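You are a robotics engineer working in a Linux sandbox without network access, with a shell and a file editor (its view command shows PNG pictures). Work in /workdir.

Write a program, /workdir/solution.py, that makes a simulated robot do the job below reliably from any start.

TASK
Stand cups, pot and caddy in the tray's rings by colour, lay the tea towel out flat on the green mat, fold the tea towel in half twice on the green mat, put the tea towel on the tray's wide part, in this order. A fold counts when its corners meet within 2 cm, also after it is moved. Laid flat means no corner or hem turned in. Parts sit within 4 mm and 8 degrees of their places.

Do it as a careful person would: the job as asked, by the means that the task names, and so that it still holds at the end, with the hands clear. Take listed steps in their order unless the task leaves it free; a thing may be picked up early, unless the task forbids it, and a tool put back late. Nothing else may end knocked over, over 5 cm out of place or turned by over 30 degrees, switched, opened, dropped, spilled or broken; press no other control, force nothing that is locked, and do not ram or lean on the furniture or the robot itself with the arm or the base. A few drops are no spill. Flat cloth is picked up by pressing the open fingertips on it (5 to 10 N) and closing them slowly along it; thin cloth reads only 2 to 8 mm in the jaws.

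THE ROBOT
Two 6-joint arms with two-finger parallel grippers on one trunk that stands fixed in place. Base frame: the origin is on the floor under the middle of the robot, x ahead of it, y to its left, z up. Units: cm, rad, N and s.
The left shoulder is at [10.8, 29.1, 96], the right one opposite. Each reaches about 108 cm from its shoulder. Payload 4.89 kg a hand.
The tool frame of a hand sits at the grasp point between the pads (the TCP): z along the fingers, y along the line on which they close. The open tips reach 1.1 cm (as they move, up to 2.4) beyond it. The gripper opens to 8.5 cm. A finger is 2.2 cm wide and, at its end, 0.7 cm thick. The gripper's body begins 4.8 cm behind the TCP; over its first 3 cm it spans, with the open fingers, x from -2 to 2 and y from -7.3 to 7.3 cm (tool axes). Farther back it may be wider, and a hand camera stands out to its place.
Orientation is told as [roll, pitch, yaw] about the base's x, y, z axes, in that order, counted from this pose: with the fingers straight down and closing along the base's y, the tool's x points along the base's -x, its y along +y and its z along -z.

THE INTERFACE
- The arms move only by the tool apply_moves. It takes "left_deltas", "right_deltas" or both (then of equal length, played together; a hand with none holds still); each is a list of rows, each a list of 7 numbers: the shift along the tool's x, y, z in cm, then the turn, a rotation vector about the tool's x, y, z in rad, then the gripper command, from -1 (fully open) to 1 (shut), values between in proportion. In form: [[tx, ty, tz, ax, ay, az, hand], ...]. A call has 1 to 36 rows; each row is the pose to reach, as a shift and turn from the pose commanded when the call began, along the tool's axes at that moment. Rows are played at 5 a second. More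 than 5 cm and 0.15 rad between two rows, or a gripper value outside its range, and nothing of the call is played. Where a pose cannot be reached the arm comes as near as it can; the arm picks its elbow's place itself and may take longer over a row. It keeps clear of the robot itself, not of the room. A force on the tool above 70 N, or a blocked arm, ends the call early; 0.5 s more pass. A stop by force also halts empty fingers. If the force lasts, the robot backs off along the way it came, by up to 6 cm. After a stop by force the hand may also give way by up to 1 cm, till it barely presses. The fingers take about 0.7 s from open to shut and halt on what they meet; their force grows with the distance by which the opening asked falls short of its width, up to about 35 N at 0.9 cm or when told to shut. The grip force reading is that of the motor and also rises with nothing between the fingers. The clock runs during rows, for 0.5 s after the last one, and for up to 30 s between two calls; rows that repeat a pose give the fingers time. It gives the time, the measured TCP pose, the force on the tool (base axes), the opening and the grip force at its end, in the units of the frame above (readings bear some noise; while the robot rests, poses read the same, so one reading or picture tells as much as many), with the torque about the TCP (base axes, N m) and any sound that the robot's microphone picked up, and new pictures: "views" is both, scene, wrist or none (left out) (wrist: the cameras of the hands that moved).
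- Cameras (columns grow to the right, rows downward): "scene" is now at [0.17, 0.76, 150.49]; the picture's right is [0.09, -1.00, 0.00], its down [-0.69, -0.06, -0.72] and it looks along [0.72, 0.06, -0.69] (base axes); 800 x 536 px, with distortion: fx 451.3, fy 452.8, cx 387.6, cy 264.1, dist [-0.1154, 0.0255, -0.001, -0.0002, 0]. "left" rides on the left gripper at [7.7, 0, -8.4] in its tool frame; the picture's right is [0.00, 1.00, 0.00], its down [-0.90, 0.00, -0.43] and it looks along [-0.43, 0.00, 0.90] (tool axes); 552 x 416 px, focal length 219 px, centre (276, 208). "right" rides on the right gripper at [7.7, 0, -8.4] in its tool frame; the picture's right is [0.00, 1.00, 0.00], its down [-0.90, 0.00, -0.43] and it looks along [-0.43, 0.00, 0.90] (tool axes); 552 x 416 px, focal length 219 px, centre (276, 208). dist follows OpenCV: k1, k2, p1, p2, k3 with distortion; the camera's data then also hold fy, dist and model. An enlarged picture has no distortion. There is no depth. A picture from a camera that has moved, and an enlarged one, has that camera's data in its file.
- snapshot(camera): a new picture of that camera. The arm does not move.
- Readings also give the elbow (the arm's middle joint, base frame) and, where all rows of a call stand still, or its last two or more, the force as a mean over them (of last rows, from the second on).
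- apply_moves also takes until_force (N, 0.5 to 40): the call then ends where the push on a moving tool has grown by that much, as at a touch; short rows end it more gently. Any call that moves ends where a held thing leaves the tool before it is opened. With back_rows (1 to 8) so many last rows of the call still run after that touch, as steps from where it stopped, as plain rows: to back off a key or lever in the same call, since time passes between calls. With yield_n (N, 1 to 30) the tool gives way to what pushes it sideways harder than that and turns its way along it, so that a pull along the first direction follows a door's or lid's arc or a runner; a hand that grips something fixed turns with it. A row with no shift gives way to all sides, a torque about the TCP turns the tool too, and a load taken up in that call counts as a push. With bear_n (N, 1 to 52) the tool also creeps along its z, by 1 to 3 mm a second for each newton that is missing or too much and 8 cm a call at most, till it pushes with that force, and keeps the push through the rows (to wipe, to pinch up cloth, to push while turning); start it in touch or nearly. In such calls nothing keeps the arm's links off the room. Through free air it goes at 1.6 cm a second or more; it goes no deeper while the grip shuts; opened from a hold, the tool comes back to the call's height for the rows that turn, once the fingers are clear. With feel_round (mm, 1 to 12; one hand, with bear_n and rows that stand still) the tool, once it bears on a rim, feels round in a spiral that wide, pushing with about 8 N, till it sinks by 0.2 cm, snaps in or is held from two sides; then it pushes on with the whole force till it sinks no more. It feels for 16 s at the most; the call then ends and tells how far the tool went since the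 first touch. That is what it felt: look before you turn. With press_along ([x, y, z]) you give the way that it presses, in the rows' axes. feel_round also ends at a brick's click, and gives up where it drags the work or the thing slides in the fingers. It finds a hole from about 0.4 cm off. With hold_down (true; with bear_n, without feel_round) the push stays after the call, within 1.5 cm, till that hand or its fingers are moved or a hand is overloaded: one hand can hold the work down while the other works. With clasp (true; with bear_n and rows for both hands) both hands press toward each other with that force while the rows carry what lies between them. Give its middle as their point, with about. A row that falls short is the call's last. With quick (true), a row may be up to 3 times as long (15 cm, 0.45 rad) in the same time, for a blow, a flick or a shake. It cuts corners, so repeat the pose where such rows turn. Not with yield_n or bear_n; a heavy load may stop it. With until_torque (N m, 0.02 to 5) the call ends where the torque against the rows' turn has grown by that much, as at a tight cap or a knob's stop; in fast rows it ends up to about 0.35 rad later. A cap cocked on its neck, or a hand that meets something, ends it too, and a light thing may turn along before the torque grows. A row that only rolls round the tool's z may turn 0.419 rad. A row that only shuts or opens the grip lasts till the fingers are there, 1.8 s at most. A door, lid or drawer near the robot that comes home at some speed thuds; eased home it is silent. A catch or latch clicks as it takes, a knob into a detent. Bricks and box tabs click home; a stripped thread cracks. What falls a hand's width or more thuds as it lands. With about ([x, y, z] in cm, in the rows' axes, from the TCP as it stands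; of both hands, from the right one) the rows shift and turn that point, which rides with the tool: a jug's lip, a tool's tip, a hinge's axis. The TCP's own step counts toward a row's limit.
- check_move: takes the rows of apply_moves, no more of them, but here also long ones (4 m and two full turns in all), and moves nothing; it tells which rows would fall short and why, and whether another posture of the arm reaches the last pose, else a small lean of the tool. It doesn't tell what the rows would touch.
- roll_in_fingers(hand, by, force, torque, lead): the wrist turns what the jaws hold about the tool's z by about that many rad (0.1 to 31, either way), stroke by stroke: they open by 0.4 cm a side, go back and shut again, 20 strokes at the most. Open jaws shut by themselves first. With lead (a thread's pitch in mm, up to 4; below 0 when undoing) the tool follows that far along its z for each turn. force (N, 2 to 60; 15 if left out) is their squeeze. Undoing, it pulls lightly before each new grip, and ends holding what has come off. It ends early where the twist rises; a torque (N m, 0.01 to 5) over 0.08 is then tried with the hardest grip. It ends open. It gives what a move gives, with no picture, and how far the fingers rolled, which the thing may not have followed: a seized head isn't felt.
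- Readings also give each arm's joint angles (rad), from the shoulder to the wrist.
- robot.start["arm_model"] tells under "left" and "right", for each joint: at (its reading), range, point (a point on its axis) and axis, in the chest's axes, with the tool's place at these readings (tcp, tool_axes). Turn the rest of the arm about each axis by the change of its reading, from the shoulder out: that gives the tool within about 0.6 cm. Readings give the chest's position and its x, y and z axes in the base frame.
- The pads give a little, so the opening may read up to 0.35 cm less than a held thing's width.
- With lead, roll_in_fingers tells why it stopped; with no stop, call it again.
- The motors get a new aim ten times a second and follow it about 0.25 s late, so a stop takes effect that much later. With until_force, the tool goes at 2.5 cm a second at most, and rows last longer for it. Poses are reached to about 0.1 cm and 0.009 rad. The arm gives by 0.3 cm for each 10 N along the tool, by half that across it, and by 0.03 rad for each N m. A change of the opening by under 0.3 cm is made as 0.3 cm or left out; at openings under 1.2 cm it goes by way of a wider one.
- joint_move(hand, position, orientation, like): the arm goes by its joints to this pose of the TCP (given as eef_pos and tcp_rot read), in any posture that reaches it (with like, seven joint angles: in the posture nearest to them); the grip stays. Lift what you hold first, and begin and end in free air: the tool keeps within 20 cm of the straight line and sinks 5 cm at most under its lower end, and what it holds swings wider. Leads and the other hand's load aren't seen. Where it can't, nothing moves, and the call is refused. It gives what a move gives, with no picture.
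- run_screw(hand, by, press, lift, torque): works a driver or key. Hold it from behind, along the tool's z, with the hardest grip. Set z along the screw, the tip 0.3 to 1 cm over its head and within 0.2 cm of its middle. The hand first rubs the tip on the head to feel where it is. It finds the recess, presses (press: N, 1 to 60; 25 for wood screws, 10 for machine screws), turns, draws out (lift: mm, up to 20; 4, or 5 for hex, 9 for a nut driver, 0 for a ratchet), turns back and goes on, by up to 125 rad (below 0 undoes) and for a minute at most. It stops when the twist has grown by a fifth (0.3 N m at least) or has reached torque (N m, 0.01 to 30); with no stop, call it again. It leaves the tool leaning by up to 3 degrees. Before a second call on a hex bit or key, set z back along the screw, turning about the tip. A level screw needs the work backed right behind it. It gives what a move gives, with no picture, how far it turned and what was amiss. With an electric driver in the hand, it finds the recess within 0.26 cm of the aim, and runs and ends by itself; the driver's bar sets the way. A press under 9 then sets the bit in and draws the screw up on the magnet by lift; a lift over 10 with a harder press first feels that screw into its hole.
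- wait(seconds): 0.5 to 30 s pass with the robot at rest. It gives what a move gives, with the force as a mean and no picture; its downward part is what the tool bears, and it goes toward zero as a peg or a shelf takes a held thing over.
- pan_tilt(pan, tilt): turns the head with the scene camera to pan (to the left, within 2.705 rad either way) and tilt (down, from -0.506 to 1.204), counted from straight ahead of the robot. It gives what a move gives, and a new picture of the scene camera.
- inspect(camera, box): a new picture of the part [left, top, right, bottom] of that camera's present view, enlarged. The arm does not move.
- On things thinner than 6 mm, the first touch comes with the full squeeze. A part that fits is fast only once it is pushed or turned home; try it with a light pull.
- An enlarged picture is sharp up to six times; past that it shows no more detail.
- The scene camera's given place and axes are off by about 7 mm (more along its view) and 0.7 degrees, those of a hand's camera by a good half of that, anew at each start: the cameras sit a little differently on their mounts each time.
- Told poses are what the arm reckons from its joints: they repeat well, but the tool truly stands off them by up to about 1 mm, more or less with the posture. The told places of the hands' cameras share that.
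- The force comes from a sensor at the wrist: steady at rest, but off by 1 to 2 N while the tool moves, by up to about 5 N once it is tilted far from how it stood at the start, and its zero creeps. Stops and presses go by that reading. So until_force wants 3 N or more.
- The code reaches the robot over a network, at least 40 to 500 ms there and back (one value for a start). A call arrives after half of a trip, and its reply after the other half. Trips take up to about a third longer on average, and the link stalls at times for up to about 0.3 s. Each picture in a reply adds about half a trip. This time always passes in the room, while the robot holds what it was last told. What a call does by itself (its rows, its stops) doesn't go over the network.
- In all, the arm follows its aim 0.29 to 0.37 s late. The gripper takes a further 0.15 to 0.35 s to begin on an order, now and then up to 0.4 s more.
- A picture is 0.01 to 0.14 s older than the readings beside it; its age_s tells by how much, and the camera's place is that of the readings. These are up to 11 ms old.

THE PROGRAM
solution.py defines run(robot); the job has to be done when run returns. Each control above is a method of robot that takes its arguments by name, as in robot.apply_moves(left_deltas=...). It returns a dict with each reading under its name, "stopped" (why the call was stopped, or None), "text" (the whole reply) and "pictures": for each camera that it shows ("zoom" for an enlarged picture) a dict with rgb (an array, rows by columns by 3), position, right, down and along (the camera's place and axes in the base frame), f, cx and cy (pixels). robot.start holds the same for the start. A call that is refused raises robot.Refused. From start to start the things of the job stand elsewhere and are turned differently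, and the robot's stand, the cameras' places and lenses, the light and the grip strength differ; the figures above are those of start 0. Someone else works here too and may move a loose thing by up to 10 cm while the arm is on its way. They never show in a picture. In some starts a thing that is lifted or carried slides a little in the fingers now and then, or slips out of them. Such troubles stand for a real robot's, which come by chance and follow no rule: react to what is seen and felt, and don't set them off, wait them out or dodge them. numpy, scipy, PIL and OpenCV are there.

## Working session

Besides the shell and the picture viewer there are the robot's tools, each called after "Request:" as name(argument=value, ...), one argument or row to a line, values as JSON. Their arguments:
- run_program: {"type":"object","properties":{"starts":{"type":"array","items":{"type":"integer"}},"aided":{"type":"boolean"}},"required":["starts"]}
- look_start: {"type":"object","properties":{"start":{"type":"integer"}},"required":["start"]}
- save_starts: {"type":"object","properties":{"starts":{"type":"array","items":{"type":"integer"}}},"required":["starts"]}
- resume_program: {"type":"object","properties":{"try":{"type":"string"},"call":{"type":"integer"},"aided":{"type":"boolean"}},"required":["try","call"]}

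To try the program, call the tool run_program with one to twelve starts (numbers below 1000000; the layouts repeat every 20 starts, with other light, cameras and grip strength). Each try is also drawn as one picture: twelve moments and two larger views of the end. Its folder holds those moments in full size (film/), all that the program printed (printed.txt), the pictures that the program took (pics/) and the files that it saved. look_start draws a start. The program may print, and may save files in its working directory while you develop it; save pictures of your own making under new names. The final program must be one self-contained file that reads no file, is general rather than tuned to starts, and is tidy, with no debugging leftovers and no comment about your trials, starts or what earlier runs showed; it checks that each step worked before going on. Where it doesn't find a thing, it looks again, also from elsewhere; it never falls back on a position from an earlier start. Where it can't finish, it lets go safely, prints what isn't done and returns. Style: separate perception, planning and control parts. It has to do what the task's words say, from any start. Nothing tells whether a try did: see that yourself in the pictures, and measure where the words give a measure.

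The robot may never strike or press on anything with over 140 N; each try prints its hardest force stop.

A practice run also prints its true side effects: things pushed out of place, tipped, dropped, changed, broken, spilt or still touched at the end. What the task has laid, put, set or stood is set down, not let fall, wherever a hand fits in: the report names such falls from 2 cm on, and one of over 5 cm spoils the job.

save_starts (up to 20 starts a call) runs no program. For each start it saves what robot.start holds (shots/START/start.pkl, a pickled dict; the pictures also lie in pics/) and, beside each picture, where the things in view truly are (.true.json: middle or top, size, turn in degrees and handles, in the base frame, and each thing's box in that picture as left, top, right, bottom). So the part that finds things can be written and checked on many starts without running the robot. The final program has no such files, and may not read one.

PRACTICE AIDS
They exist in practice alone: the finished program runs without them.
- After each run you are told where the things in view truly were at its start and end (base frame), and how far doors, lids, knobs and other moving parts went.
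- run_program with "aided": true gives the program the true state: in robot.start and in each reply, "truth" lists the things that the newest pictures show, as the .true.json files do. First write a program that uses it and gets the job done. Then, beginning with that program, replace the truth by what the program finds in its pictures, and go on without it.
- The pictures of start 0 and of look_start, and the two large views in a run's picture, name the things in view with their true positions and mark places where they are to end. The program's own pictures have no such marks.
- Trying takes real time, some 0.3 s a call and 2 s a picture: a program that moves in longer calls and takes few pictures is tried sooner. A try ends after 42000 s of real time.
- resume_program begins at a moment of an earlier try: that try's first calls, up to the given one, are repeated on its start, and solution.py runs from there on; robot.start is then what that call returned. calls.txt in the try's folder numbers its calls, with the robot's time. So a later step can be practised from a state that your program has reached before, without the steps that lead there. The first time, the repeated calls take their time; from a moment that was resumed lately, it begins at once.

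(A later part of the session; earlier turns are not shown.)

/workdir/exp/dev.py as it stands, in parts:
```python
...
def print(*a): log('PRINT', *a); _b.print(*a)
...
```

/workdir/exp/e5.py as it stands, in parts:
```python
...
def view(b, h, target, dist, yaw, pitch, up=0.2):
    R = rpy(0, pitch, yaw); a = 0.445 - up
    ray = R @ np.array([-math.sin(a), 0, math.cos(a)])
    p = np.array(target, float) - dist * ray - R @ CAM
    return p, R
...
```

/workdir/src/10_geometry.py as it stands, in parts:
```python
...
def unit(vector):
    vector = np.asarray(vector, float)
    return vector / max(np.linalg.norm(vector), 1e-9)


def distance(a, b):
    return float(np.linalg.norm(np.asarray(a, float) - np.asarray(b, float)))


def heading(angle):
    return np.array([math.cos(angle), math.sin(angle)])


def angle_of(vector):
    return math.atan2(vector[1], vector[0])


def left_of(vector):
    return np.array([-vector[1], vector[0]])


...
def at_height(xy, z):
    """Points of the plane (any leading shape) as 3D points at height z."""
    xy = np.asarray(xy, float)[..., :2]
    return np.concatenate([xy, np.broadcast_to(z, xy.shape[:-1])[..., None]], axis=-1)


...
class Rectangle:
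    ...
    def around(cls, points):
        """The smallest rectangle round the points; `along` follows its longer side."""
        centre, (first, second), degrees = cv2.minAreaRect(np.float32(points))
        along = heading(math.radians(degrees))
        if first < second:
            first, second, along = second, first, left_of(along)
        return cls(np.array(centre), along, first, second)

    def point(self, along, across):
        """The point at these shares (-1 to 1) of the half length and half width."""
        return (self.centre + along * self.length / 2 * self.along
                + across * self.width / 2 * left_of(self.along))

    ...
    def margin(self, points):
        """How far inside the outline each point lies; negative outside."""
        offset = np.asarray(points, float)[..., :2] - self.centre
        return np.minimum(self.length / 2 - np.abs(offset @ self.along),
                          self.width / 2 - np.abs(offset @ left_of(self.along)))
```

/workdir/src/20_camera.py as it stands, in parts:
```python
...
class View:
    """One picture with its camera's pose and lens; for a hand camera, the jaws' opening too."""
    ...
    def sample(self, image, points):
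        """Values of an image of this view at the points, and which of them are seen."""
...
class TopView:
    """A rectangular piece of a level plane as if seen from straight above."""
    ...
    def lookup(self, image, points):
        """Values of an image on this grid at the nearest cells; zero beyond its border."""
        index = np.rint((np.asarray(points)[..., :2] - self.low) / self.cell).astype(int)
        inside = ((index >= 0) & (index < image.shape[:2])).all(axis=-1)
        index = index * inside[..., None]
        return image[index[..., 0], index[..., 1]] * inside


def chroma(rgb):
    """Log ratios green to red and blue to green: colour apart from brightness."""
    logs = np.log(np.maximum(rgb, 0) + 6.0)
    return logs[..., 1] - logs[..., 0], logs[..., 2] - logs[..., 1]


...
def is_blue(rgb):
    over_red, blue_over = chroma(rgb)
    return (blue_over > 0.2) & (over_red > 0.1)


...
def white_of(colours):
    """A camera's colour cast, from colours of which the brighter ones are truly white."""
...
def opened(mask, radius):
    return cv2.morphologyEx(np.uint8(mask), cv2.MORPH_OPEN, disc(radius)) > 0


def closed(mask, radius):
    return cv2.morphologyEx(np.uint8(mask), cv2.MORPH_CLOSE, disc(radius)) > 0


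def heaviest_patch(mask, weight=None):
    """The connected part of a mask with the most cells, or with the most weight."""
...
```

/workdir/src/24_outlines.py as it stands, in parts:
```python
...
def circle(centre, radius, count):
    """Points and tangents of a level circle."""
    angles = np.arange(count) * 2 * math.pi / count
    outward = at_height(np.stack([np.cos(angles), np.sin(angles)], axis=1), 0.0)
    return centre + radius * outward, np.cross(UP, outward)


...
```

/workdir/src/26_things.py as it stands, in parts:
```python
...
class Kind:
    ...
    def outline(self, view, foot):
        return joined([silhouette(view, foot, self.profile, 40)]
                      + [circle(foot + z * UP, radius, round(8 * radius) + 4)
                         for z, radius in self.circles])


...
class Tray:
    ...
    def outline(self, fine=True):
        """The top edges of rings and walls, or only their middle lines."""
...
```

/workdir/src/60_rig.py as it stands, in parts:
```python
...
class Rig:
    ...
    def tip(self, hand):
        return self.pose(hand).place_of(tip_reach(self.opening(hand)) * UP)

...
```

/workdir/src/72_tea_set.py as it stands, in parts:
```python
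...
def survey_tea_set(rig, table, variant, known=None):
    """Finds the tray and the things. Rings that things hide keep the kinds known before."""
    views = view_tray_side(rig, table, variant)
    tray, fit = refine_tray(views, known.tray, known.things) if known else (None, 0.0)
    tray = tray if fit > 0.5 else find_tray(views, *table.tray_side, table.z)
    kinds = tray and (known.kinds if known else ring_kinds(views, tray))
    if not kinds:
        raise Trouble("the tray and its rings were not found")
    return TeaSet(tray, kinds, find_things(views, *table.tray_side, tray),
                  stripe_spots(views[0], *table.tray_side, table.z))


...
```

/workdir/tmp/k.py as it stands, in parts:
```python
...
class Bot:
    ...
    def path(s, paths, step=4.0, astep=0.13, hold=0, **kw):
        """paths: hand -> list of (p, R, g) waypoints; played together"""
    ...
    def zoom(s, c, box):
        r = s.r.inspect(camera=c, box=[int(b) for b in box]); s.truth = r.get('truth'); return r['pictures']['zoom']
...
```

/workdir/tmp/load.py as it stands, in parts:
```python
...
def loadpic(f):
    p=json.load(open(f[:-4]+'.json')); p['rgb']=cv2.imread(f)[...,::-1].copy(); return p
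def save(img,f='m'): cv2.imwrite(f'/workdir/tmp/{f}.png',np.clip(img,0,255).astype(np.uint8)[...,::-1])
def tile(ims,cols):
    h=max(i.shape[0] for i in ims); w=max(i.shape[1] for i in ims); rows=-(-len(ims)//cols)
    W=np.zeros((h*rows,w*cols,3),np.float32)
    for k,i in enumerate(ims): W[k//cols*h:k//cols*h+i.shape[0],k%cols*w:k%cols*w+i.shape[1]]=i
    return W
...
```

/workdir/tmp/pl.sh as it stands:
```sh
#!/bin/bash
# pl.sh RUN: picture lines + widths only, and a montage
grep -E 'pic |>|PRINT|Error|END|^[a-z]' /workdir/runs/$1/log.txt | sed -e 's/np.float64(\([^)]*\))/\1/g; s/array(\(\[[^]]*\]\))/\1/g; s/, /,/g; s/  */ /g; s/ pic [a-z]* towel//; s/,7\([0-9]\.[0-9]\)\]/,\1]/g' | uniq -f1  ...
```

View /workdir/tmp/m.png

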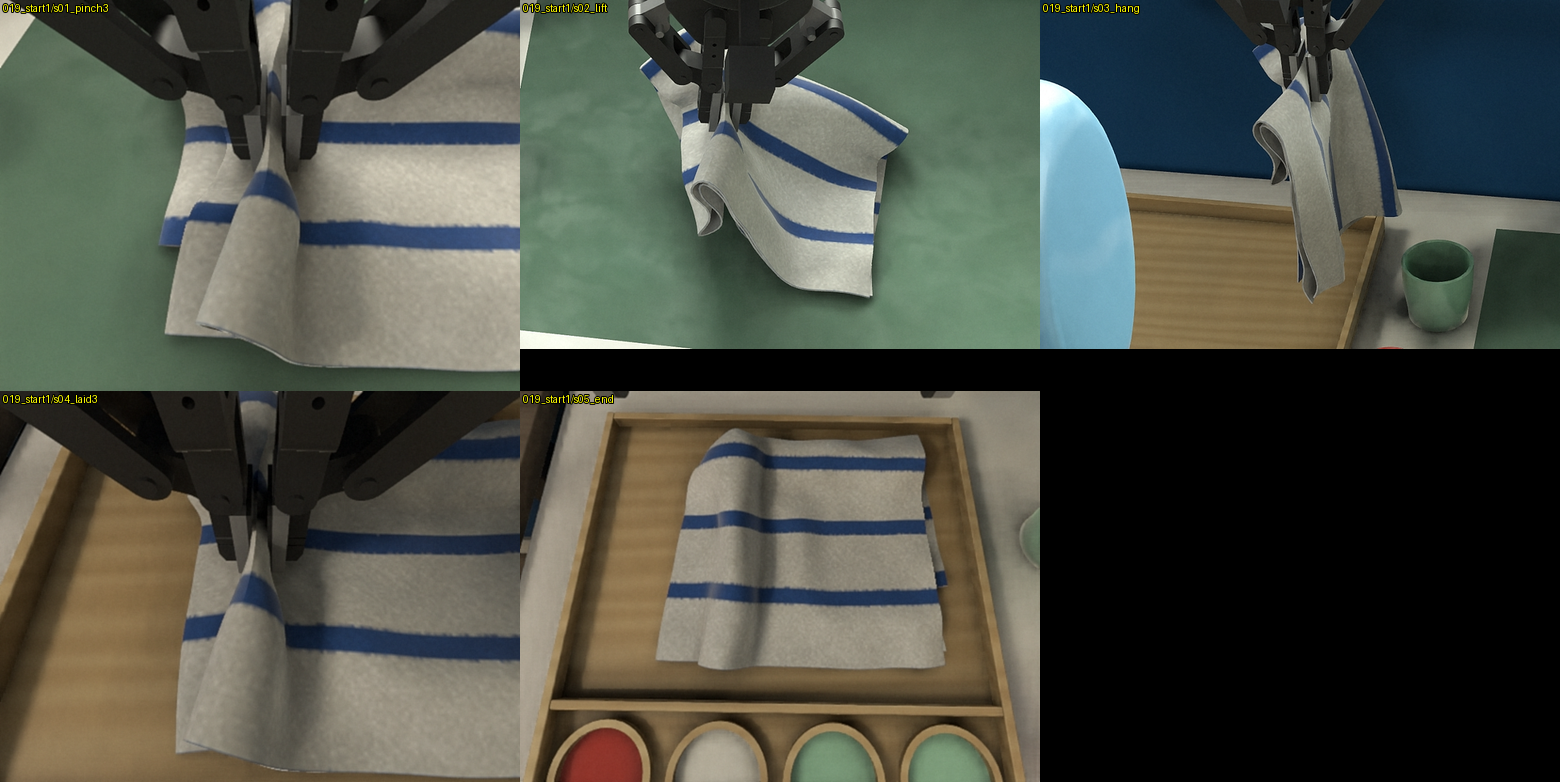

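```bash
cd /workdir
python3 - <<'E'
import json,glob,numpy as np
for s in range(20):
    T={}
    for f in glob.glob(f'shots/{s}/pics/*.true.json'):
        d=json.load(open(f)); items=d if isinstance(d,list) else d.get('things',d)
        for t in items: T[t['name']]=t
    tr=T['tea tray']; w=T["tray's wide part"]; m=T['green mat']
    wc=np.array(w.get('top') or w.get('centre'))[:2]; c=np.array(tr['centre'][:2]); mc=np.array(m.get('top') or m.get('centre'))[:2]
    d=c-wc
    print(s,'mat',mc,'myaw',m.get('yaw'),'wide',wc,'rings dir',round(np.degrees(np.arctan2(d[1],d[0]))),'rel to mat near/left',(wc-mc-(-26,27)).round(1),'dist',round(np.hypot(*(wc-(6,42)))))
E
sed -n 1,60p src/26_things.py | head -5; grep -n "class Tray" -A48 src/26_things.py
```

```text
0 mat [ 89.  -15.2] myaw -90.0 wide [95.  33.8] rings dir 90 rel to mat near/left [32. 22.] dist 89
1 mat [ 79.  -15.2] myaw -90.0 wide [92.9 35.3] rings dir 178 rel to mat near/left [39.9 23.5] dist 87
2 mat [ 84.  -15.2] myaw -90.0 wide [98.3 36.6] rings dir 178 rel to mat near/left [40.3 24.8] dist 92
3 mat [ 79.  -15.2] myaw -90.0 wide [90.3 40.8] rings dir -87 rel to mat near/left [37.3 29. ] dist 84
4 mat [ 89.  -15.2] myaw -90.0 wide [96.8 39.6] rings dir -81 rel to mat near/left [33.8 27.8] dist 91
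5 mat [ 84.  -20.2] myaw -90.0 wide [96.8 31.8] rings dir -174 rel to mat near/left [38.8 25. ] dist 91
6 mat [ 84.  -20.2] myaw -90.0 wide [96.1 31.2] rings dir -178 rel to mat near/left [38.1 24.4] dist 91
7 mat [ 84.  -20.2] myaw -90.0 wide [98.8 31.1] rings dir -177 rel to mat near/left [40.8 24.3] dist 93
8 mat [ 84.  -15.2] myaw -90.0 wide [98.8 36.4] rings dir 178 rel to mat near/left [40.8 24.6] dist 93
9 mat [ 84.  -10.2] myaw -90.0 wide [97.7 41.3] rings dir -177 rel to mat near/left [39.7 24.5] dist 92
10 mat [ 84.  -10.2] myaw -90.0 wide [94.6 41. ] rings dir 178 rel to mat near/left [36.6 24.2] dist 89
11 mat [ 79.  -15.2] myaw -90.0 wide [95.7 37.5] rings dir -177 rel to mat near/left [42.7 25.7] dist 90
12 mat [ 84.  -15.2] myaw -90.0 wide [88.4 34.7] rings dir 6 rel to mat near/left [30.4 22.9] dist 83
13 mat [ 84.  -15.2] myaw -90.0 wide [95.9 35.1] rings dir 177 rel to mat near/left [37.9 23.3] dist 90
14 mat [ 84.  -20.2] myaw -90.0 wide [93.7 33.4] rings dir 8 rel to mat near/left [35.7 26.6] dist 88
15 mat [ 84.  -25.2] myaw -90.0 wide [95.4 26.6] rings dir -177 rel to mat near/left [37.4 24.8] dist 91
16 mat [ 79.  -15.2] myaw -90.0 wide [92.9 39.8] rings dir -101 rel to mat near/left [39.9 28. ] dist 87
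17 mat [ 84.  -25.2] myaw -90.0 wide [95.7 20.7] rings dir 88 rel to mat near/left [37.7 18.9] dist 92
18 mat [ 84.  -20.2] myaw -90.0 wide [99.2 30.7] rings dir -178 rel to mat near/left [41.2 23.9] dist 94
19 mat [ 79.  -15.2] myaw -90.0 wide [91.7 36.5] rings dir -177 rel to mat near/left [38.7 24.7] dist 86

# ======================================================================================
# Perception: cups, pot, caddy and tray
# ======================================================================================

42:class Tray:
43-    """The tray; `yaw` points from its rings to its wide part."""
44-    centre: np.ndarray
45-    yaw: float
46-    table_z: float
47-
48-    HALF, WALL, HEIGHT, FLOOR = 14.2, 0.6, 1.95, 0.6
49-    RING_ROW, RING_PITCH, RING_HEIGHT, RING_RADII = 10.16, 6.8, 1.32, (2.51, 2.96)
50-    DIVIDER = (6.17, 6.67)
51-
52-    @property
53-    def floor_z(self):
54-        return self.table_z + self.FLOOR
55-
56-    @property
57-    def footprint(self):
58-        return Rectangle(self.centre, heading(self.yaw), 2 * self.HALF, 2 * self.HALF)
59-
60-    @property
61-    def wide_part(self):
62-        inner, divider = self.HALF - self.WALL, self.DIVIDER[0]
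63-        return Rectangle(self.centre + (inner - divider) / 2 * heading(self.yaw),
64-                         left_of(heading(self.yaw)), 2 * inner, inner + divider)
65-
66-    def seat(self, ring):
67-        """The middle of a ring's floor."""
68-        ahead = heading(self.yaw)
69-        return at_height(self.centre - self.RING_ROW * ahead
70-                         + (ring - 1.5) * self.RING_PITCH * left_of(ahead), self.floor_z)
71-
72-    def ground_at(self, xy):
73-        return self.floor_z if self.footprint.margin(xy) > 0 else self.table_z
74-
75-    def outline(self, fine=True):
76-        """The top edges of rings and walls, or only their middle lines."""
77-        def edges_of(pair):
78-            return pair if fine else [np.mean(pair)]
79-
80-        ahead = at_height(heading(self.yaw), 0.0)
81-        aside = np.cross(UP, ahead)
82-        top = at_height(self.centre, self.table_z + self.HEIGHT)
83-        parts = [circle(self.seat(ring) + (self.RING_HEIGHT - self.FLOOR) * UP, radius, 24)
84-                 for ring in range(4) for radius in edges_of(self.RING_RADII)]
85-        walls = [(sign * offset * out, run) for out, run in ((ahead, aside), (aside, ahead))
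86-                 for sign in (-1, 1) for offset in edges_of((self.HALF - self.WALL, self.HALF))]
87-        walls += [(-offset * ahead, aside) for offset in edges_of(self.DIVIDER)]
88-        stations = np.linspace(-12, 12, 14)[:, None]
89-        parts += [(top + middle + stations * run, np.tile(run, (14, 1))) for middle, run in walls]
90-        return joined(parts)
```

```bash
cd /workdir; grep -E ' n1 l .* r ' runs/008_start1/log.txt | sed -E 's/\[[^]]*\] F\[[^]]*\]//g' | cut -c1-140 | head -24; grep -E ' n1[0-9] | n2[0-9] ' runs/015_start1/log.txt | sed -E 's/\[[^]]*\] \[[^]]*\] F//g' | cut -c1-130; cat tmp/load.py; grep -n "^def refine_tray" -A22 src/26_things.py; grep -n "^def find_tray" -A26 src/26_things.py; sed -n 1,45p src/42_grasps.py
```

```text
 38 real  333 t  71.0 n1 l [83.13, 8.09, 74.7]  w0.24 g35.4 r [65.03, -26.96, 74.74]  w0.0 g25.4 
 39 real  368 t  73.4 n1 l [83.12, 8.08, 74.73]  w2.95 g0.0 r [65.02, -26.94, 74.82]  w3.0 g0.2 
 46 real  509 t  91.3 n1 l [82.92, 8.27, 74.57]  w0.29 g8.6 r [65.71, -27.57, 74.68]  w0.0 g28.3 
 47 real  544 t  93.6 n1 l [82.91, 8.27, 74.59]  w2.95 g0.1 r [65.7, -27.56, 74.73]  w3.0 g0.1 
 54 real  608 t 107.2 n1 l [82.85, 8.86, 74.57]  w0.24 g35.7 r [65.83, -27.56, 74.64]  w0.0 g27.6 
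 55 real  620 t 108.9 n1 l [82.84, 8.86, 74.52]  w3.05 g0.0 r [65.86, -27.57, 74.64]  w3.0 g0.1 
 62 real  668 t 122.2 n1 l [82.38, 8.68, 74.54]  w0.24 g35.5 r [66.01, -27.83, 74.61]  w0.0 g27.8 
 63 real  686 t 124.1 n1 l [82.37, 8.7, 74.51]  w3.05 g0.0 r [66.04, -27.84, 74.61]  w3.0 g0.0 
 70 real  760 t 137.4 n1 l [82.4, 8.85, 74.53]  w0.24 g36.0 r [66.24, -27.84, 74.63]  w0.24 g36.0 
 74 real  860 t 149.0 n1 l [82.35, 8.01, 75.05]  w3.05 g0.2 r [82.54, -32.56, 75.1]  w3.05 g0.0 
 80 real  937 t 161.4 n1 l [58.23, 6.88, 74.49]  w3.05 g0.2 r [83.59, -32.61, 74.54]  w3.05 g0.9 
 81 real  967 t 162.9 n1 l [58.28, 6.85, 74.55]  w0.0 g28.8 r [83.6, -32.62, 74.61]  w0.24 g35.5 
 82 real 1003 t 164.8 n1 l [58.27, 6.84, 74.54]  w3.0 g0.1 r [83.59, -32.62, 74.58]  w3.05 g0.5 
 89 real 1213 t 183.2 n1 l [58.06, 7.37, 74.57]  w0.29 g7.4 r [61.28, -32.74, 74.65]  w0.36 g6.6 
  3 real   17 t 214.3 n15 l [-0.9, -0.7, 0.1] w3.53 g0.1 r [-0.6, 0.4, 0.5] w3.48 g0.1 
  5 real  152 t 225.5 n13 l [1.0, -1.0, 7.6] w0.24 g17.7 r [0.1, 0.0, 8.1] w0.29 g8.6 
  7 real  215 t 228.6 n11 l [-0.8, -0.2, -0.4] w0.24 g16.8 r [-0.1, 0.6, 0.1] w0.29 g8.9 
  9 real  299 t 233.3 n19 l [-0.7, -0.6, 0.8] w0.24 g16.8 r [-0.4, -0.3, 0.6] w0.29 g9.1 
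 12 real  321 t 239.4 n11 l [-0.8, -1.1, 0.1] w3.55 g0.0 r [-0.1, 0.5, -0.4] w3.48 g0.1 
 14 real  339 t 243.5 n16 l [-0.5, -0.2, 0.0] w3.55 g0.1 r [-0.1, 0.6, 0.8] w3.48 g0.0 
 16 real  516 t 253.9 n13 l [-1.3, -2.3, 8.3] w0.29 g14.2 r [0.9, 1.6, 8.1] w0.29 g6.8 
 19 real  574 t 258.0 n16 l [-0.1, -0.7, -0.7] w0.29 g14.4 r [0.3, 0.5, 0.0] w0.29 g6.7 
 21 real  645 t 262.6 n19 l [-2.1, -0.7, 4.2] w0.31 g14.8 r [-0.3, 0.6, 0.3] w0.29 g7.0 
 25 real  691 t 270.3 n14 l [-0.7, -0.7, -0.4] w3.53 g0.1 r [0.1, 0.3, -0.1] w3.48 g0.1 
import glob,pickle,json,time,sys,os
for f in sorted(glob.glob('/workdir/src/*.py')): exec(compile(open(f).read(),f,'exec'))
def thing(truth, name): return [t for t in truth if t['name'] == name]
def data(s): return pickle.load(open(f'/workdir/runs/006_start{s}/data.pkl','rb'))
def loadpic(f):
    p=json.load(open(f[:-4]+'.json')); p['rgb']=cv2.imread(f)[...,::-1].copy(); return p
def save(img,f='m'): cv2.imwrite(f'/workdir/tmp/{f}.png',np.clip(img,0,255).astype(np.uint8)[...,::-1])
def tile(ims,cols):
    h=max(i.shape[0] for i in ims); w=max(i.shape[1] for i in ims); rows=-(-len(ims)//cols)
    W=np.zeros((h*rows,w*cols,3),np.float32)
    for k,i in enumerate(ims): W[k//cols*h:k//cols*h+i.shape[0],k%cols*w:k%cols*w+i.shape[1]]=i
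    return W
SS=(0,3,5,7,9,12,14,16)
np.set_printoptions(precision=2,suppress=True,linewidth=160)
105:def refine_tray(views, tray, things=(), reach=0.8):
106-    """The tray's exact pose near a guess, and how well it fits (0 to 1)."""
107-    def posed(pose):
108-        return Tray(pose[:2], pose[2] / 10, tray.table_z)
109-
110-    def outline_in(view, pose):
111-        points, tangents = posed(pose).outline()
112-        shown = ~hidden_by(view, points, things) & view.project(points)[1]
113-        return points[shown], tangents[shown]
114-
115-    def moved(points, pose, change):
116-        pivot = at_height(pose[:2], 0.0)
117-        return (points - pivot) @ turn(change[2] / 10 * UP).T + pivot + at_height(change, 0.0)
118-
119-    def best_near(edge_maps, pose, span, step):
120-        shifts, options = square_of_shifts(span, step), []
121-        for twist in np.arange(-span, span + step / 2, step):
122-            scores = best_agreement(edge_maps, lambda view: outline_in(view, pose + twist * UP),
123-                                    shifts)
124-            options.append((scores.max(), pose + shifts[np.argmax(scores)] + twist * UP))
125-        return max(options, key=lambda option: option[0])
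126-
127-    edge_maps = [Edges(view, at_height(tray.centre, tray.table_z), 0.05) for view in views]
133:def find_tray(views, low, high, z):
134-    """The tray within a region, or None."""
135-    tops = [TopView(view, low, high, z + 1.2, 0.5) for view in views]
136-    wood = np.mean([np.float32(is_wood(top.rgb) & top.seen) for top in tops], axis=0)
137-    inside, around = disc(27), disc(42) - np.pad(disc(36), 6)
138-    density = (cv2.filter2D(wood, -1, inside / inside.sum(), borderType=cv2.BORDER_CONSTANT)
139-               - cv2.filter2D(wood, -1, around / around.sum(), borderType=cv2.BORDER_CONSTANT) / 2)
140-    centre = tops[0].place(np.unravel_index(np.argmax(density), density.shape))
141-    edge_maps = [Edges(view, at_height(centre, z), 0.4) for view in views]
142-    shifts, options = square_of_shifts(4.0, 0.5), []
143-    for yaw in np.radians(np.arange(0, 360, 3)):
144-        outline = Tray(centre, yaw, z).outline(fine=False)
145-        scores = best_agreement(edge_maps, lambda view: outline, shifts)
146-        options.append((scores.max(), Tray(centre + shifts[np.argmax(scores), :2], yaw, z)))
147-    tray, fit = refine_tray(views, max(options, key=lambda option: option[0])[1])
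148-    return tray if fit > 0.35 else None
149-
150-
151-def ring_kinds(views, tray):
152-    """The kind of thing whose colour each ring's floor has; None if they don't make the set."""
153-    votes = np.zeros((4, len(KINDS)))
154-    for view, ring in itertools.product(views, range(4)):
155-        colours, seen = view.sample(view.rgb, tray.seat(ring) + square_of_shifts(1.0, 0.5))
156-        votes[ring] += [(kind.has_colour(colours) & seen).sum() for kind in KINDS]
157-    kinds = [KINDS[index] for index in np.argmax(votes, axis=1)]
158-    return kinds if all(kinds.count(kind) == kind.count for kind in KINDS) else None
159-

# ======================================================================================
# Planning: how to hold a round thing on its way to a ring
# ======================================================================================

PAD_POINT = np.array([0.0, 0.0, 0.9])
CARRY_HEIGHT = 7.2
PICK_GAP, RELEASE_GAP, SQUEEZE = 1.6, 0.6, 0.7


@dataclass
class Grasp:
    """Jaws round an upright thing, leaned about their closing line so that it stays upright."""
    yaw: float
    lean: float
    lift: float = 0.0

    @property
    def foot_in_hand(self):
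        """Where the thing's foot is meant to be, in tool axes."""
        sine, cosine = math.sin(self.lean), math.cos(self.lean)
        height = 1.95 + self.lift + cosine + FINGER_HALF_WIDTH * abs(sine)
        return PAD_POINT + height * np.array([sine, 0.0, cosine])

    def holding(self, tool_point, place):
        return Pose.placing(tool_point, place, self.yaw, self.lean * heading(self.yaw))

    def pose(self, foot):
        return self.holding(self.foot_in_hand, foot)


class Obstacles:
    """What stands on the table: the tray, upright things and the heaped towel."""

    def __init__(self, tray, things, towel_spots):
        self.tray = tray
        self.posts = np.array([[*thing.foot[:2], thing.kind.radius, thing.foot[2] + thing.kind.height]
                               for thing in things]).reshape(-1, 4)
        self.soft_posts = np.array([[*spot, 1.5, tray.table_z + 5.0]
                                    for spot in towel_spots]).reshape(-1, 4)

    @staticmethod
    def room(aside, above):
        return np.hypot(np.maximum(aside, 0), np.maximum(above, 0)) + np.minimum(
            np.maximum(aside, above), 0)
```

```bash
cd /workdir; mkdir -p old; cp -r src old/src_ctx3; cat > src/30_towel.py <<'E'


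# ======================================================================================
# Perception: the towel
# ======================================================================================

TOWEL_LENGTH, TOWEL_WIDTH = 43.5, 29.0
STRIPE_PITCH, STRIPE_WIDTH = 4.83, 1.2


def thin_blue(rgb, seen, cell):
    """Which cells of a top view are blue and too narrow for anything but a stripe."""
    blue = is_blue(rgb) & seen
    return blue & ~opened(blue, 2.0 / cell)


def stripe_spots(view, low, high, z, spacing=2.0):
    """Places at height z in a region where the towel's blue stripes are seen."""
    top = TopView(view, low, high, z, 0.25)
    stripes = thin_blue(top.rgb, top.seen, top.cell)
    spots = top.grid[stripes & heaviest_patch(closed(stripes, 12), stripes)]
    return spacing * np.unique(np.rint(spots / spacing), axis=0)


def stripes_end(spots, outward):
    """Where the stripes of a heap end on one side, and the way that they run there."""
    near_end = spots[spots @ outward > (spots @ outward).max() - 5.0]
    gaps = (near_end[:, None] - near_end).reshape(-1, 2)
    gaps = gaps[np.linalg.norm(gaps, axis=1) < 3.0]
    way = np.linalg.eigh(gaps.T @ gaps + 0.1 * len(gaps) * np.outer(outward, outward))[1][:, 1]
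    way = way * np.sign(way @ outward)
    last = near_end[near_end @ way > (near_end @ way).max() - 3.0] @ left_of(way)
    return (near_end @ way).max() * way + (last.min() + last.max()) / 2 * left_of(way), way


@dataclass(eq=False)
class Tip:
    """A point of the towel's outline that juts out, with the directions of its two edges.

    likeness (0 to 1) tells how much it looks like one of the towel's own corners; then
    `along` follows the long hem.
    """
    place: np.ndarray
    along: np.ndarray
    across: np.ndarray
    likeness: float


class TowelView:
    """The towel's outline and stripes, as one view shows them on a plain, level ground."""

    CELL = 0.15

    def __init__(self, view, ground, z, has_ground_colour):
        corners = ground.corners(2.0)
        self.top = top = TopView(view, corners.min(axis=0), corners.max(axis=0), z + 0.15, self.CELL)
        rgb = cv2.GaussianBlur(top.rgb, (0, 0), 0.8)
        within = (ground.margin(top.grid) > 0.35) & top.seen
        self.stripes = thin_blue(rgb, within, self.CELL)
        self.bare = has_ground_colour(rgb) & within
        if self.bare.any():
            tints = np.stack(chroma(rgb), axis=-1)
            usual = np.median(tints[self.bare], axis=0)
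            self.bare &= tints @ usual > usual @ usual / 2
        cloth = heaviest_patch(opened(within & ~self.bare, 2), self.stripes)
        self.outline = self.trace_outline(cloth) if (cloth & self.stripes).any() else np.zeros((0, 2))
        cloth = np.zeros(cloth.shape, np.uint8)
        if len(self.outline):
            self.outline = self.sharpened(self.outline, view, z + 0.15)
            cv2.fillPoly(cloth, [np.int32(np.rint((self.outline - top.low) / self.CELL))[:, ::-1]], 1)
        self.area = cloth.sum() * self.CELL ** 2
        self.depth = (ndimage.distance_transform_edt(cloth)
                      - ndimage.distance_transform_edt(1 - cloth)) * self.CELL

    def trace_outline(self, cloth, step=0.2):
        """Evenly spaced points round the cloth, counterclockwise."""
        contours = cv2.findContours(np.uint8(cloth), cv2.RETR_EXTERNAL, cv2.CHAIN_APPROX_NONE)[0]
        points = self.top.place(max(contours, key=len)[::-1, 0, ::-1])
        points = ndimage.gaussian_filter1d(points, 1.0, axis=0, mode="wrap")
        if cv2.contourArea(np.float32(points), oriented=True) < 0:
            points = points[::-1]
        travelled = np.r_[0, np.cumsum(np.linalg.norm(np.diff(points, axis=0), axis=1))]
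        stations = np.arange(0, travelled[-1], step)
        return np.stack([np.interp(stations, travelled, axis) for axis in points.T], axis=1)

    @staticmethod
    def sharpened(outline, view, z):
        """The outline, moved sideways to where the picture changes most steeply."""
        tangents = ndimage.gaussian_filter1d(outline, 2.0, axis=0, order=1, mode="wrap")
        normals = tangents[:, ::-1] * (1, -1) / (np.linalg.norm(tangents, axis=1)[:, None] + 1e-9)
        offsets = np.arange(-0.9, 0.61, 0.05)
        colours = view.sample(view.rgb, at_height(
            outline[:, None] + offsets[:, None] * normals[:, None], z))[0]
        steepness = np.linalg.norm(ndimage.gaussian_filter1d(colours, 1.5, axis=1, order=1), axis=2)
        shifts = offsets[np.argmax(steepness * (np.abs(offsets + 0.1) < 0.45), axis=1)]
        return outline + ndimage.median_filter(shifts, 7, mode="wrap")[:, None] * normals

    def rectangle(self):
        """The rectangle that fits the outline best, and how far the two are apart at most."""
        def shaped(values):
            return Rectangle(values[:2], heading(values[2]), *values[3:])

        rough = Rectangle.around(self.outline)
        best = shaped(optimize.least_squares(
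            lambda values: shaped(values).margin(self.outline),
            [*rough.centre, angle_of(rough.along), rough.length, rough.width],
            loss="soft_l1", f_scale=0.2).x)
        gaps = np.linalg.norm(best.corners()[:, None] - self.outline, axis=2).min(axis=1)
        return best, max(np.abs(best.margin(self.outline)).max(), gaps.max())

    def tips(self):
        """The outline's jutting points."""
        ahead, behind = (np.roll(self.outline, shift, axis=0) - self.outline for shift in (-10, 10))
        angles = (np.arctan2(*behind.T[::-1]) - np.arctan2(*ahead.T[::-1])) % (2 * math.pi)
        sharpest = (angles == ndimage.minimum_filter1d(angles, 15, mode="wrap")) & (angles < 2.35)
        return [self.tip_at(index) for index in np.flatnonzero(sharpest)]

    def tip_at(self, index):
        """The tip at a point of the outline, read as the kind of corner that it resembles most."""
        sides = [self.outline.take(index + way * np.arange(3, 19), axis=0, mode="wrap")
                 for way in (1, -1)]
        lines = [(side.mean(axis=0), unit(side[8:].mean(axis=0) - side[:8].mean(axis=0)))
                 for side in sides]
        (a, first), (b, second) = lines
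        crossing = a + first * np.linalg.lstsq(np.c_[first, -second], b - a, rcond=None)[0][0]
        place = crossing if distance(crossing, self.outline[index]) < 0.8 else self.outline[index]
        bend = max(np.abs((side - middle) @ left_of(way)).max()
                   for side, (middle, way) in zip(sides, lines))
        squareness = math.exp(-(first @ second / 0.45) ** 2 - (bend / 0.5) ** 2)
        squareness *= self.top.lookup(self.bare, place - 0.7 * unit(first + second))
        return max((Tip(place, along, across, squareness * self.match(place, along, across, blue_hem))
                    for along, across in ((first, second), (second, first))
                    for blue_hem in (True, False)), key=lambda tip: tip.likeness)

    def match(self, corner, along, across, blue_hem):
        """How well (0 to 1) the stripes next to a point are those at a corner of the towel."""
        def blue_at(depths):
            runs = np.linspace(0.6, 3.6, 11)[:, None, None]
            return self.top.lookup(self.stripes, corner + runs * along + depths[:, None] * across)

        white_width = STRIPE_PITCH - STRIPE_WIDTH
        stripe = (0.0 if blue_hem else white_width) + STRIPE_WIDTH * np.array([0.15, 0.5, 0.85])
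        gap = (STRIPE_WIDTH if blue_hem else 0.0) + np.linspace(0.5, white_width - 0.7, 6)
        return float(blue_at(stripe).any(axis=1).mean() * (1 - blue_at(gap).mean()) ** 4)
E
sed -i 's/stripe_spots(views\[0\], \*table.tray_side, table.z))/stripe_spots(views[0], *table.tray_side, table.z + 2.0))/' src/72_tea_set.py
cat >> src/22_mat.py <<'E'


def table_edge_gap(view, mat, z, longest=16.0):
    """How far the white table top goes on before the mat's near side."""
    gaps = np.arange(0.8, longest, 0.1)
    starts = np.array([mat.point(share, 1.0) for share in np.linspace(-0.6, 0.6, 25)])
    colours, seen = view.sample(view.rgb, at_height(
        starts[:, None] + gaps[:, None] * left_of(mat.along), z))
    changed = np.abs(colours / np.maximum(colours[:, :1], 1) - 1).max(axis=2) > 0.25
    ended = np.median(changed | ~seen, axis=0) > 0
    return float(gaps[np.argmax(ended)]) if ended.any() else longest
E
cat > tmp/t_towel.py <<'E'
exec(open('/workdir/tmp/load.py').read())
import re
st=pickle.load(open('/workdir/runs/008_start1/state.pkl','rb')); mat=Rectangle(**st['mat']); z=st['z']
ims=[]
for run in ('008','010','011','012','013','015','017'):
    for f in sorted(glob.glob(f'/workdir/runs/{run}_start1/pics/*zoom.png')):
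        p=loadpic(f)
        if p['position'][2]<115 or p['position'][2]>135 or p['position'][0]<40 or p['along'][2]>-.8: continue
        v=View(p,st['mounts']['right'],st['whites']['right'],3.5); t0=time.time()
        tw=TowelView(v,mat,z,is_green)
        if not len(tw.outline): continue
        r,irr=tw.rectangle(); tips=tw.tips()
        tf=f[:-4]+'.true.json'; c=None
        print(run,os.path.basename(f),f'area {tw.area:.0f} {r.centre} {r.length:.2f}x{r.width:.2f} {math.degrees(angle_of(r.along))%180:.1f} irr {irr:.2f} edge {table_edge_gap(v,mat,z):.1f}',[round(float(t.likeness),2) for t in tips], r.corners().round(1).tolist() if irr<1.3 else '')
        im=np.clip(tw.top.rgb*tw.top.seen[...,None],0,255).astype(np.uint8).copy()
        for q in tw.outline[::3]:
            i=np.rint((q-tw.top.low)/tw.CELL).astype(int); im[i[0],i[1]]=(255,0,0)
        ims.append(im[::-1,::-1][70:])
save(tile(ims[-12:],4))
E
python3 tmp/t_towel.py; tmp/pl.sh 012_start1 | head -8
```

```text
008 044_zoom.png area 444 [71.28 -9.52] 41.48x10.88 57.9 irr 4.19 edge 2.8 [0.44, 0.32, 0.26, 0.0, 0.78, 0.28] 
008 055_zoom.png area 439 [71.58 -9.59] 41.02x11.32 58.1 irr 4.20 edge 2.8 [0.47, 0.93, 0.44, 0.0, 0.64] 
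008 066_zoom.png area 439 [71.54 -9.71] 41.06x11.32 57.9 irr 4.30 edge 2.8 [0.44, 0.98, 0.62, 0.0, 0.34] 
008 076_zoom.png area 440 [71.58 -9.73] 41.26x11.39 58.6 irr 4.61 edge 2.8 [0.45, 0.98, 0.7, 0.0, 0.2] 
008 086_zoom.png area 440 [71.62 -9.69] 41.40x11.38 59.2 irr 4.47 edge 2.8 [0.43, 0.99, 0.68, 0.0, 0.08] 
008 100_zoom.png area 1198 [ 70.75 -12.77] 42.85x28.16 90.1 irr 2.10 edge 2.8 [0.47, 0.87, 0.04, 0.9] 
008 110_zoom.png area 1224 [ 71.09 -12.43] 43.44x28.41 91.5 irr 2.46 edge 2.8 [0.47, 0.95, 0.51, 0.98] 
010 127_zoom.png area 1167 [ 69.65 -14.5 ] 43.17x26.77 90.4 irr 0.93 edge 2.8 [0.98, 0.07, 0.04, 1.0] [[83.2, -36.0], [82.9, 7.2], [56.1, 7.0], [56.4, -36.2]]
010 145_zoom.png area 392 [ 62.57 -14.93] 44.24x8.75 91.1 irr 1.00 edge 2.8 [0.07, 0.07, 0.02, 0.02, 0.3] [[67.4, -37.0], [66.5, 7.3], [57.8, 7.1], [58.6, -37.1]]
011 127_zoom.png area 1181 [ 68.93 -14.35] 43.29x26.98 89.9 irr 0.84 edge 2.8 [0.92, 0.09, 0.1, 0.98] [[82.4, -36.0], [82.5, 7.3], [55.5, 7.3], [55.4, -36.0]]
011 145_zoom.png area 582 [ 75.26 -14.35] 43.87x12.95 89.8 irr 1.41 edge 2.8 [0.82, 0.0, 0.0, 0.88] 
012 135_zoom.png area 1120 [ 66.37 -14.3 ] 43.41x25.61 90.3 irr 0.45 edge 3.4 [0.0, 0.94, 0.91, 0.0] [[79.3, -35.9], [79.1, 7.5], [53.5, 7.3], [53.7, -36.1]]
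012 152_zoom.png area 664 [ 68.33 -14.29] 43.80x15.03 90.4 irr 1.52 edge 2.8 [0.95, 0.93, 0.99] 
012 170_zoom.png area 337 [68.66 -7.7 ] 23.94x14.62 94.3 irr 2.62 edge 2.8 [0.82, 0.13, 0.13, 0.0, 0.15, 0.99] 
013 154_zoom.png area 662 [ 68.35 -14.32] 43.78x15.02 90.4 irr 1.52 edge 2.7 [0.26, 0.94, 0.88, 0.99] 
013 188_zoom.png area 631 [ 67.1  -12.97] 41.79x15.04 86.7 irr 2.57 edge 2.8 [0.07, 0.23, 0.13, 0.96, 0.99] 
015 138_zoom.png area 1121 [ 66.38 -14.29] 43.42x25.62 90.3 irr 0.45 edge 3.4 [0.0, 0.92, 0.9, 0.0] [[79.3, -35.9], [79.1, 7.5], [53.5, 7.4], [53.7, -36.1]]
015 153_zoom.png area 671 [69.79  0.51] 29.88x22.23 0.4 irr 1.04 edge 2.7 [0.98, 0.14, 0.16, 0.0, 0.0] [[54.9, -10.7], [84.8, -10.5], [84.7, 11.7], [54.8, 11.5]]
015 168_zoom.png area 374 [64.52  0.58] 21.49x18.14 89.7 irr 3.30 edge 2.7 [0.0, 0.99, 0.93, 0.0, 0.0, 0.0] 
017 155_zoom.png area 672 [69.78  0.51] 29.88x22.23 0.4 irr 1.06 edge 2.8 [0.98, 0.17, 0.15, 0.0, 0.0] [[54.9, -10.7], [84.8, -10.5], [84.6, 11.7], [54.8, 11.5]]
017 170_zoom.png area 358 [66.14 -7.81] 22.28x15.79 94.6 irr 0.89 edge 2.7 [0.91, 0.95, 0.12, 0.0, 0.99] [[74.9, -18.3], [73.1, 3.9], [57.4, 2.6], [59.2, -19.6]]
 1 [[82.4,7.8,2.1],[55.7,7.4,2.1],[55.8,-36.0,2.1],[79.5,-35.4,2.1]] 0.9 74.2
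 7 [[79.0,7.6,2.2],[49.8,7.4,2.1],[50.1,-36.1,2.1],[79.3,-35.5,2.1]] 1.0 72.9
 > look_at_mat ('top1 area 1136','[ 66.22 -14.27] 43.8 x 26.4 dir 90 dent 0.6')
 13 [[77.6,7.7,2.2],[51.4,7.4,2.1],[51.7,-36.2,2.1],[77.9,-35.8,2.1]] 0.92 74.1
 15 [[56.2,7.5,3.7],[56.0,7.1,3.5],[56.1,-36.1,3.9],[56.2,-36.0,4.2]] 0.11 88.5
 17 [[61.7,7.7,2.1],[61.0,7.5,2.1],[62.3,-35.6,2.1],[64.3,-35.6,3.7]] 0.49 74.3
 20 [[61.6,7.7,2.1],[61.0,7.5,2.1],[62.4,-35.6,2.1],[64.3,-35.5,3.8]] 0.5 74.0
 > look_at_mat ('top6 area 666','[ 68.35 -14.29] 44.6 x 15.7 dir 90 dent 1.6')
```

```bash
cd /workdir; cat > tmp/t_edge.py <<'E'
exec(open('/workdir/tmp/load.py').read())
st=pickle.load(open('/workdir/runs/008_start1/state.pkl','rb')); mat=Rectangle(**st['mat']); z=st['z']; print(mat, z)
p=loadpic('/workdir/runs/012_start1/pics/135_zoom.png'); v=View(p,st['mounts']['right'],st['whites']['right'],3.5); print(v.position)
top=TopView(v,(42,-45),(62,15),z,0.05); a=top.rgb[::-1,::-1]
# heap ends
ims=[]
for s in range(20):
    d=pickle.load(open(f'/workdir/shots/{s}/start.pkl','rb')); pic=d['pictures']['left']
    T=[t for t in json.load(open(f'/workdir/shots/{s}/pics/000_left.true.json')) if t['name']=='tea towel'][0]
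    v=View(pic,white=white_of(pic['rgb']),opening=8.5); m=np.array(T['centre'][:2])
    sp=stripe_spots(v,m-25,m+25,72.5,0.25); h=Rectangle.around(sp); o=h.along*np.sign(h.along[1])
    e,w=stripes_end(sp,o); c=np.array(T['own_corners'][0][:2]); print(s,len(sp),'corner rel (along,left)',np.array([(c-e)@w,(c-e)@left_of(w)]),round(math.degrees(angle_of(w))))
    t=TopView(v,c-(12,14),c+(6,4),72.5,0.1); im=np.clip(t.rgb,0,255).astype(np.uint8).copy(); P=lambda q: tuple(int(x) for x in ((q-t.low)/.1)[::-1])
    cv2.line(im,P(e),P(e-4*w),(255,0,0),1); cv2.circle(im,P(c),3,(0,200,0)); ims.append(im[::-1,::-1])
b=tile(ims,7); save(np.vstack([np.pad(a,((0,0),(0,b.shape[1]-a.shape[1]),(0,0))),b]))
E
python3 tmp/t_edge.py
```

```text
Rectangle(centre=array([ 78.89, -15.25]), along=array([0.01, 1.  ]), length=np.float64(54.0), width=np.float64(52.0)) 72.07401184352713
[ 59.75 -15.45 122.54]Traceback (most recent call last):
  File "/workdir/tmp/t_edge.py", line 9, in <module>
    T=[t for t in json.load(open(f'/workdir/shots/{s}/pics/000_left.true.json')) if t['name']=='tea towel'][0]
                                                                                    ~^^^^^^^^
TypeError: string indices must be integers, not 'str'
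```

View /workdir/tmp/m.png

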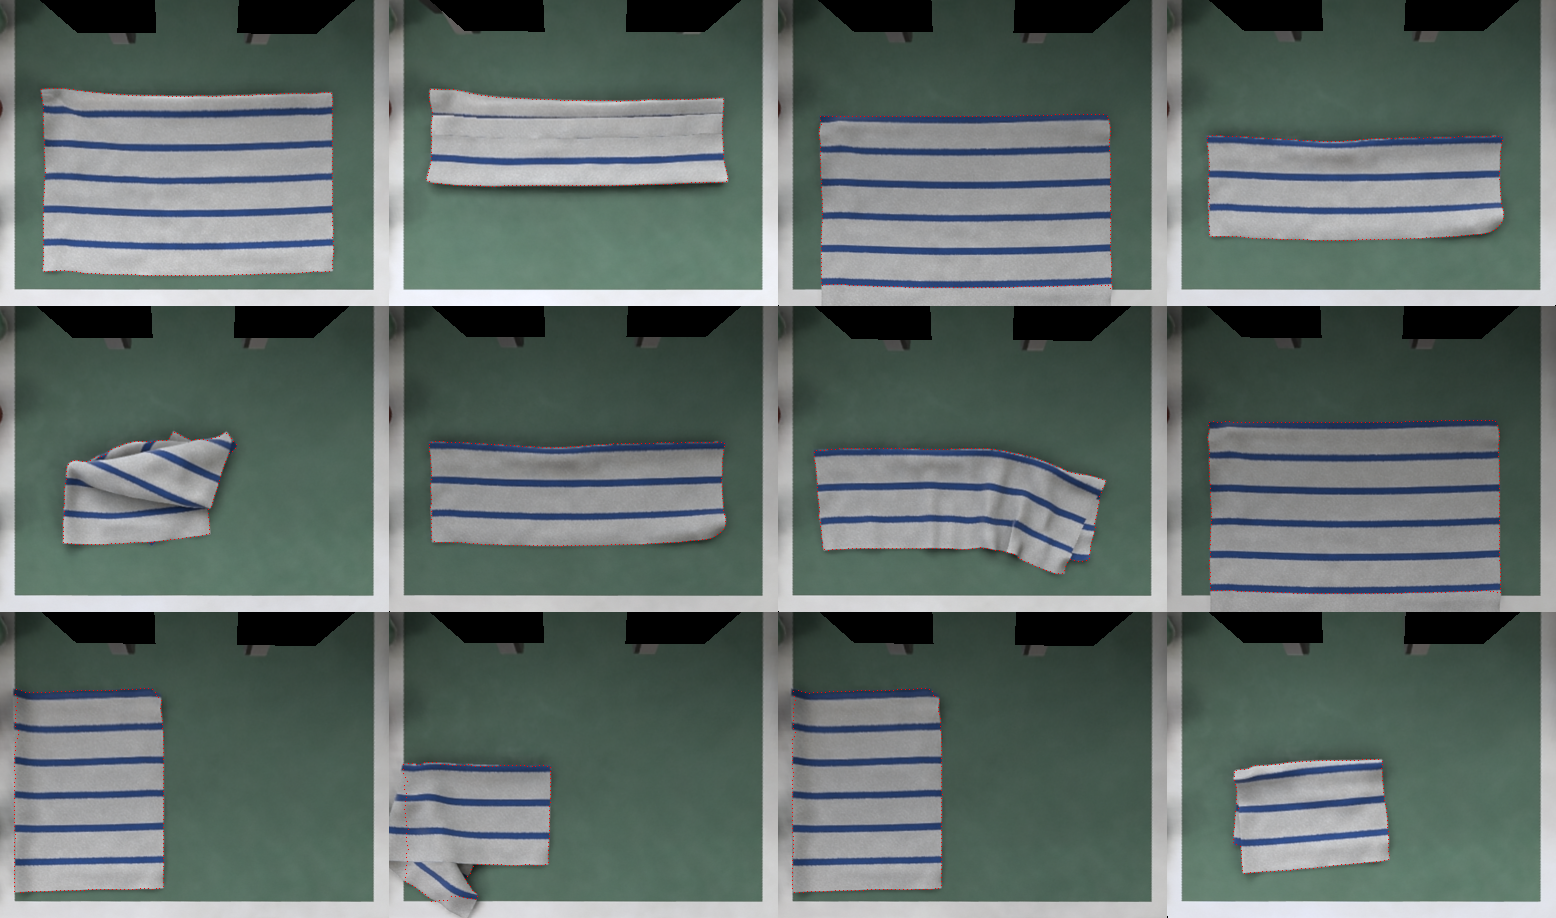

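```bash
cd /workdir; python3 - <<'E'
s=open('/workdir/tmp/t_edge.py').read()
s=s.replace("T=[t for t in json.load(open(f'/workdir/shots/{s}/pics/000_left.true.json')) if","T=[t for t in json.load(open(f'/workdir/shots/{s}/pics/000_left.true.json'))['things'] if")
open('/workdir/tmp/t_edge.py','w').write(s)
E
python3 tmp/t_edge.py
```

```text
Rectangle(centre=array([ 78.89, -15.25]), along=array([0.01, 1.  ]), length=np.float64(54.0), width=np.float64(52.0)) 72.07401184352713
[ 59.75 -15.45 122.54]
0 306 corner rel (along,left) [-0.21 -2.52] 104
1 636 corner rel (along,left) [-0.56 -2.08] 73
2 508 corner rel (along,left) [-2.73 -2.56] 126
3 565 corner rel (along,left) [-0.88 -2.8 ] 120
4 594 corner rel (along,left) [-1.8  -1.32] 111
5 596 corner rel (along,left) [ 0.09 -2.87] 109
6 576 corner rel (along,left) [-0.9  -2.78] 109
7 640 corner rel (along,left) [-1.6  -2.88] 112
8 683 corner rel (along,left) [-1.05 -3.35] 118
9 855 corner rel (along,left) [-0.27 -2.34] 101
10 744 corner rel (along,left) [-1.3  -2.72] 130
11 560 corner rel (along,left) [ 0.04 -1.02] 73
12 456 corner rel (along,left) [ 0.39 -2.87] 105
13 545 corner rel (along,left) [-0.68 -2.35] 110
14 401 corner rel (along,left) [-2.35 -1.09] 109
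15 695 corner rel (along,left) [-2.29 -2.24] 94
16 595 corner rel (along,left) [-2.02 -2.2 ] 122
17 756 corner rel (along,left) [-0.25 -2.95] 116
18 560 corner rel (along,left) [-0.61 -2.56] 136
19 791 corner rel (along,left) [ 0.11 -2.96] 125
```

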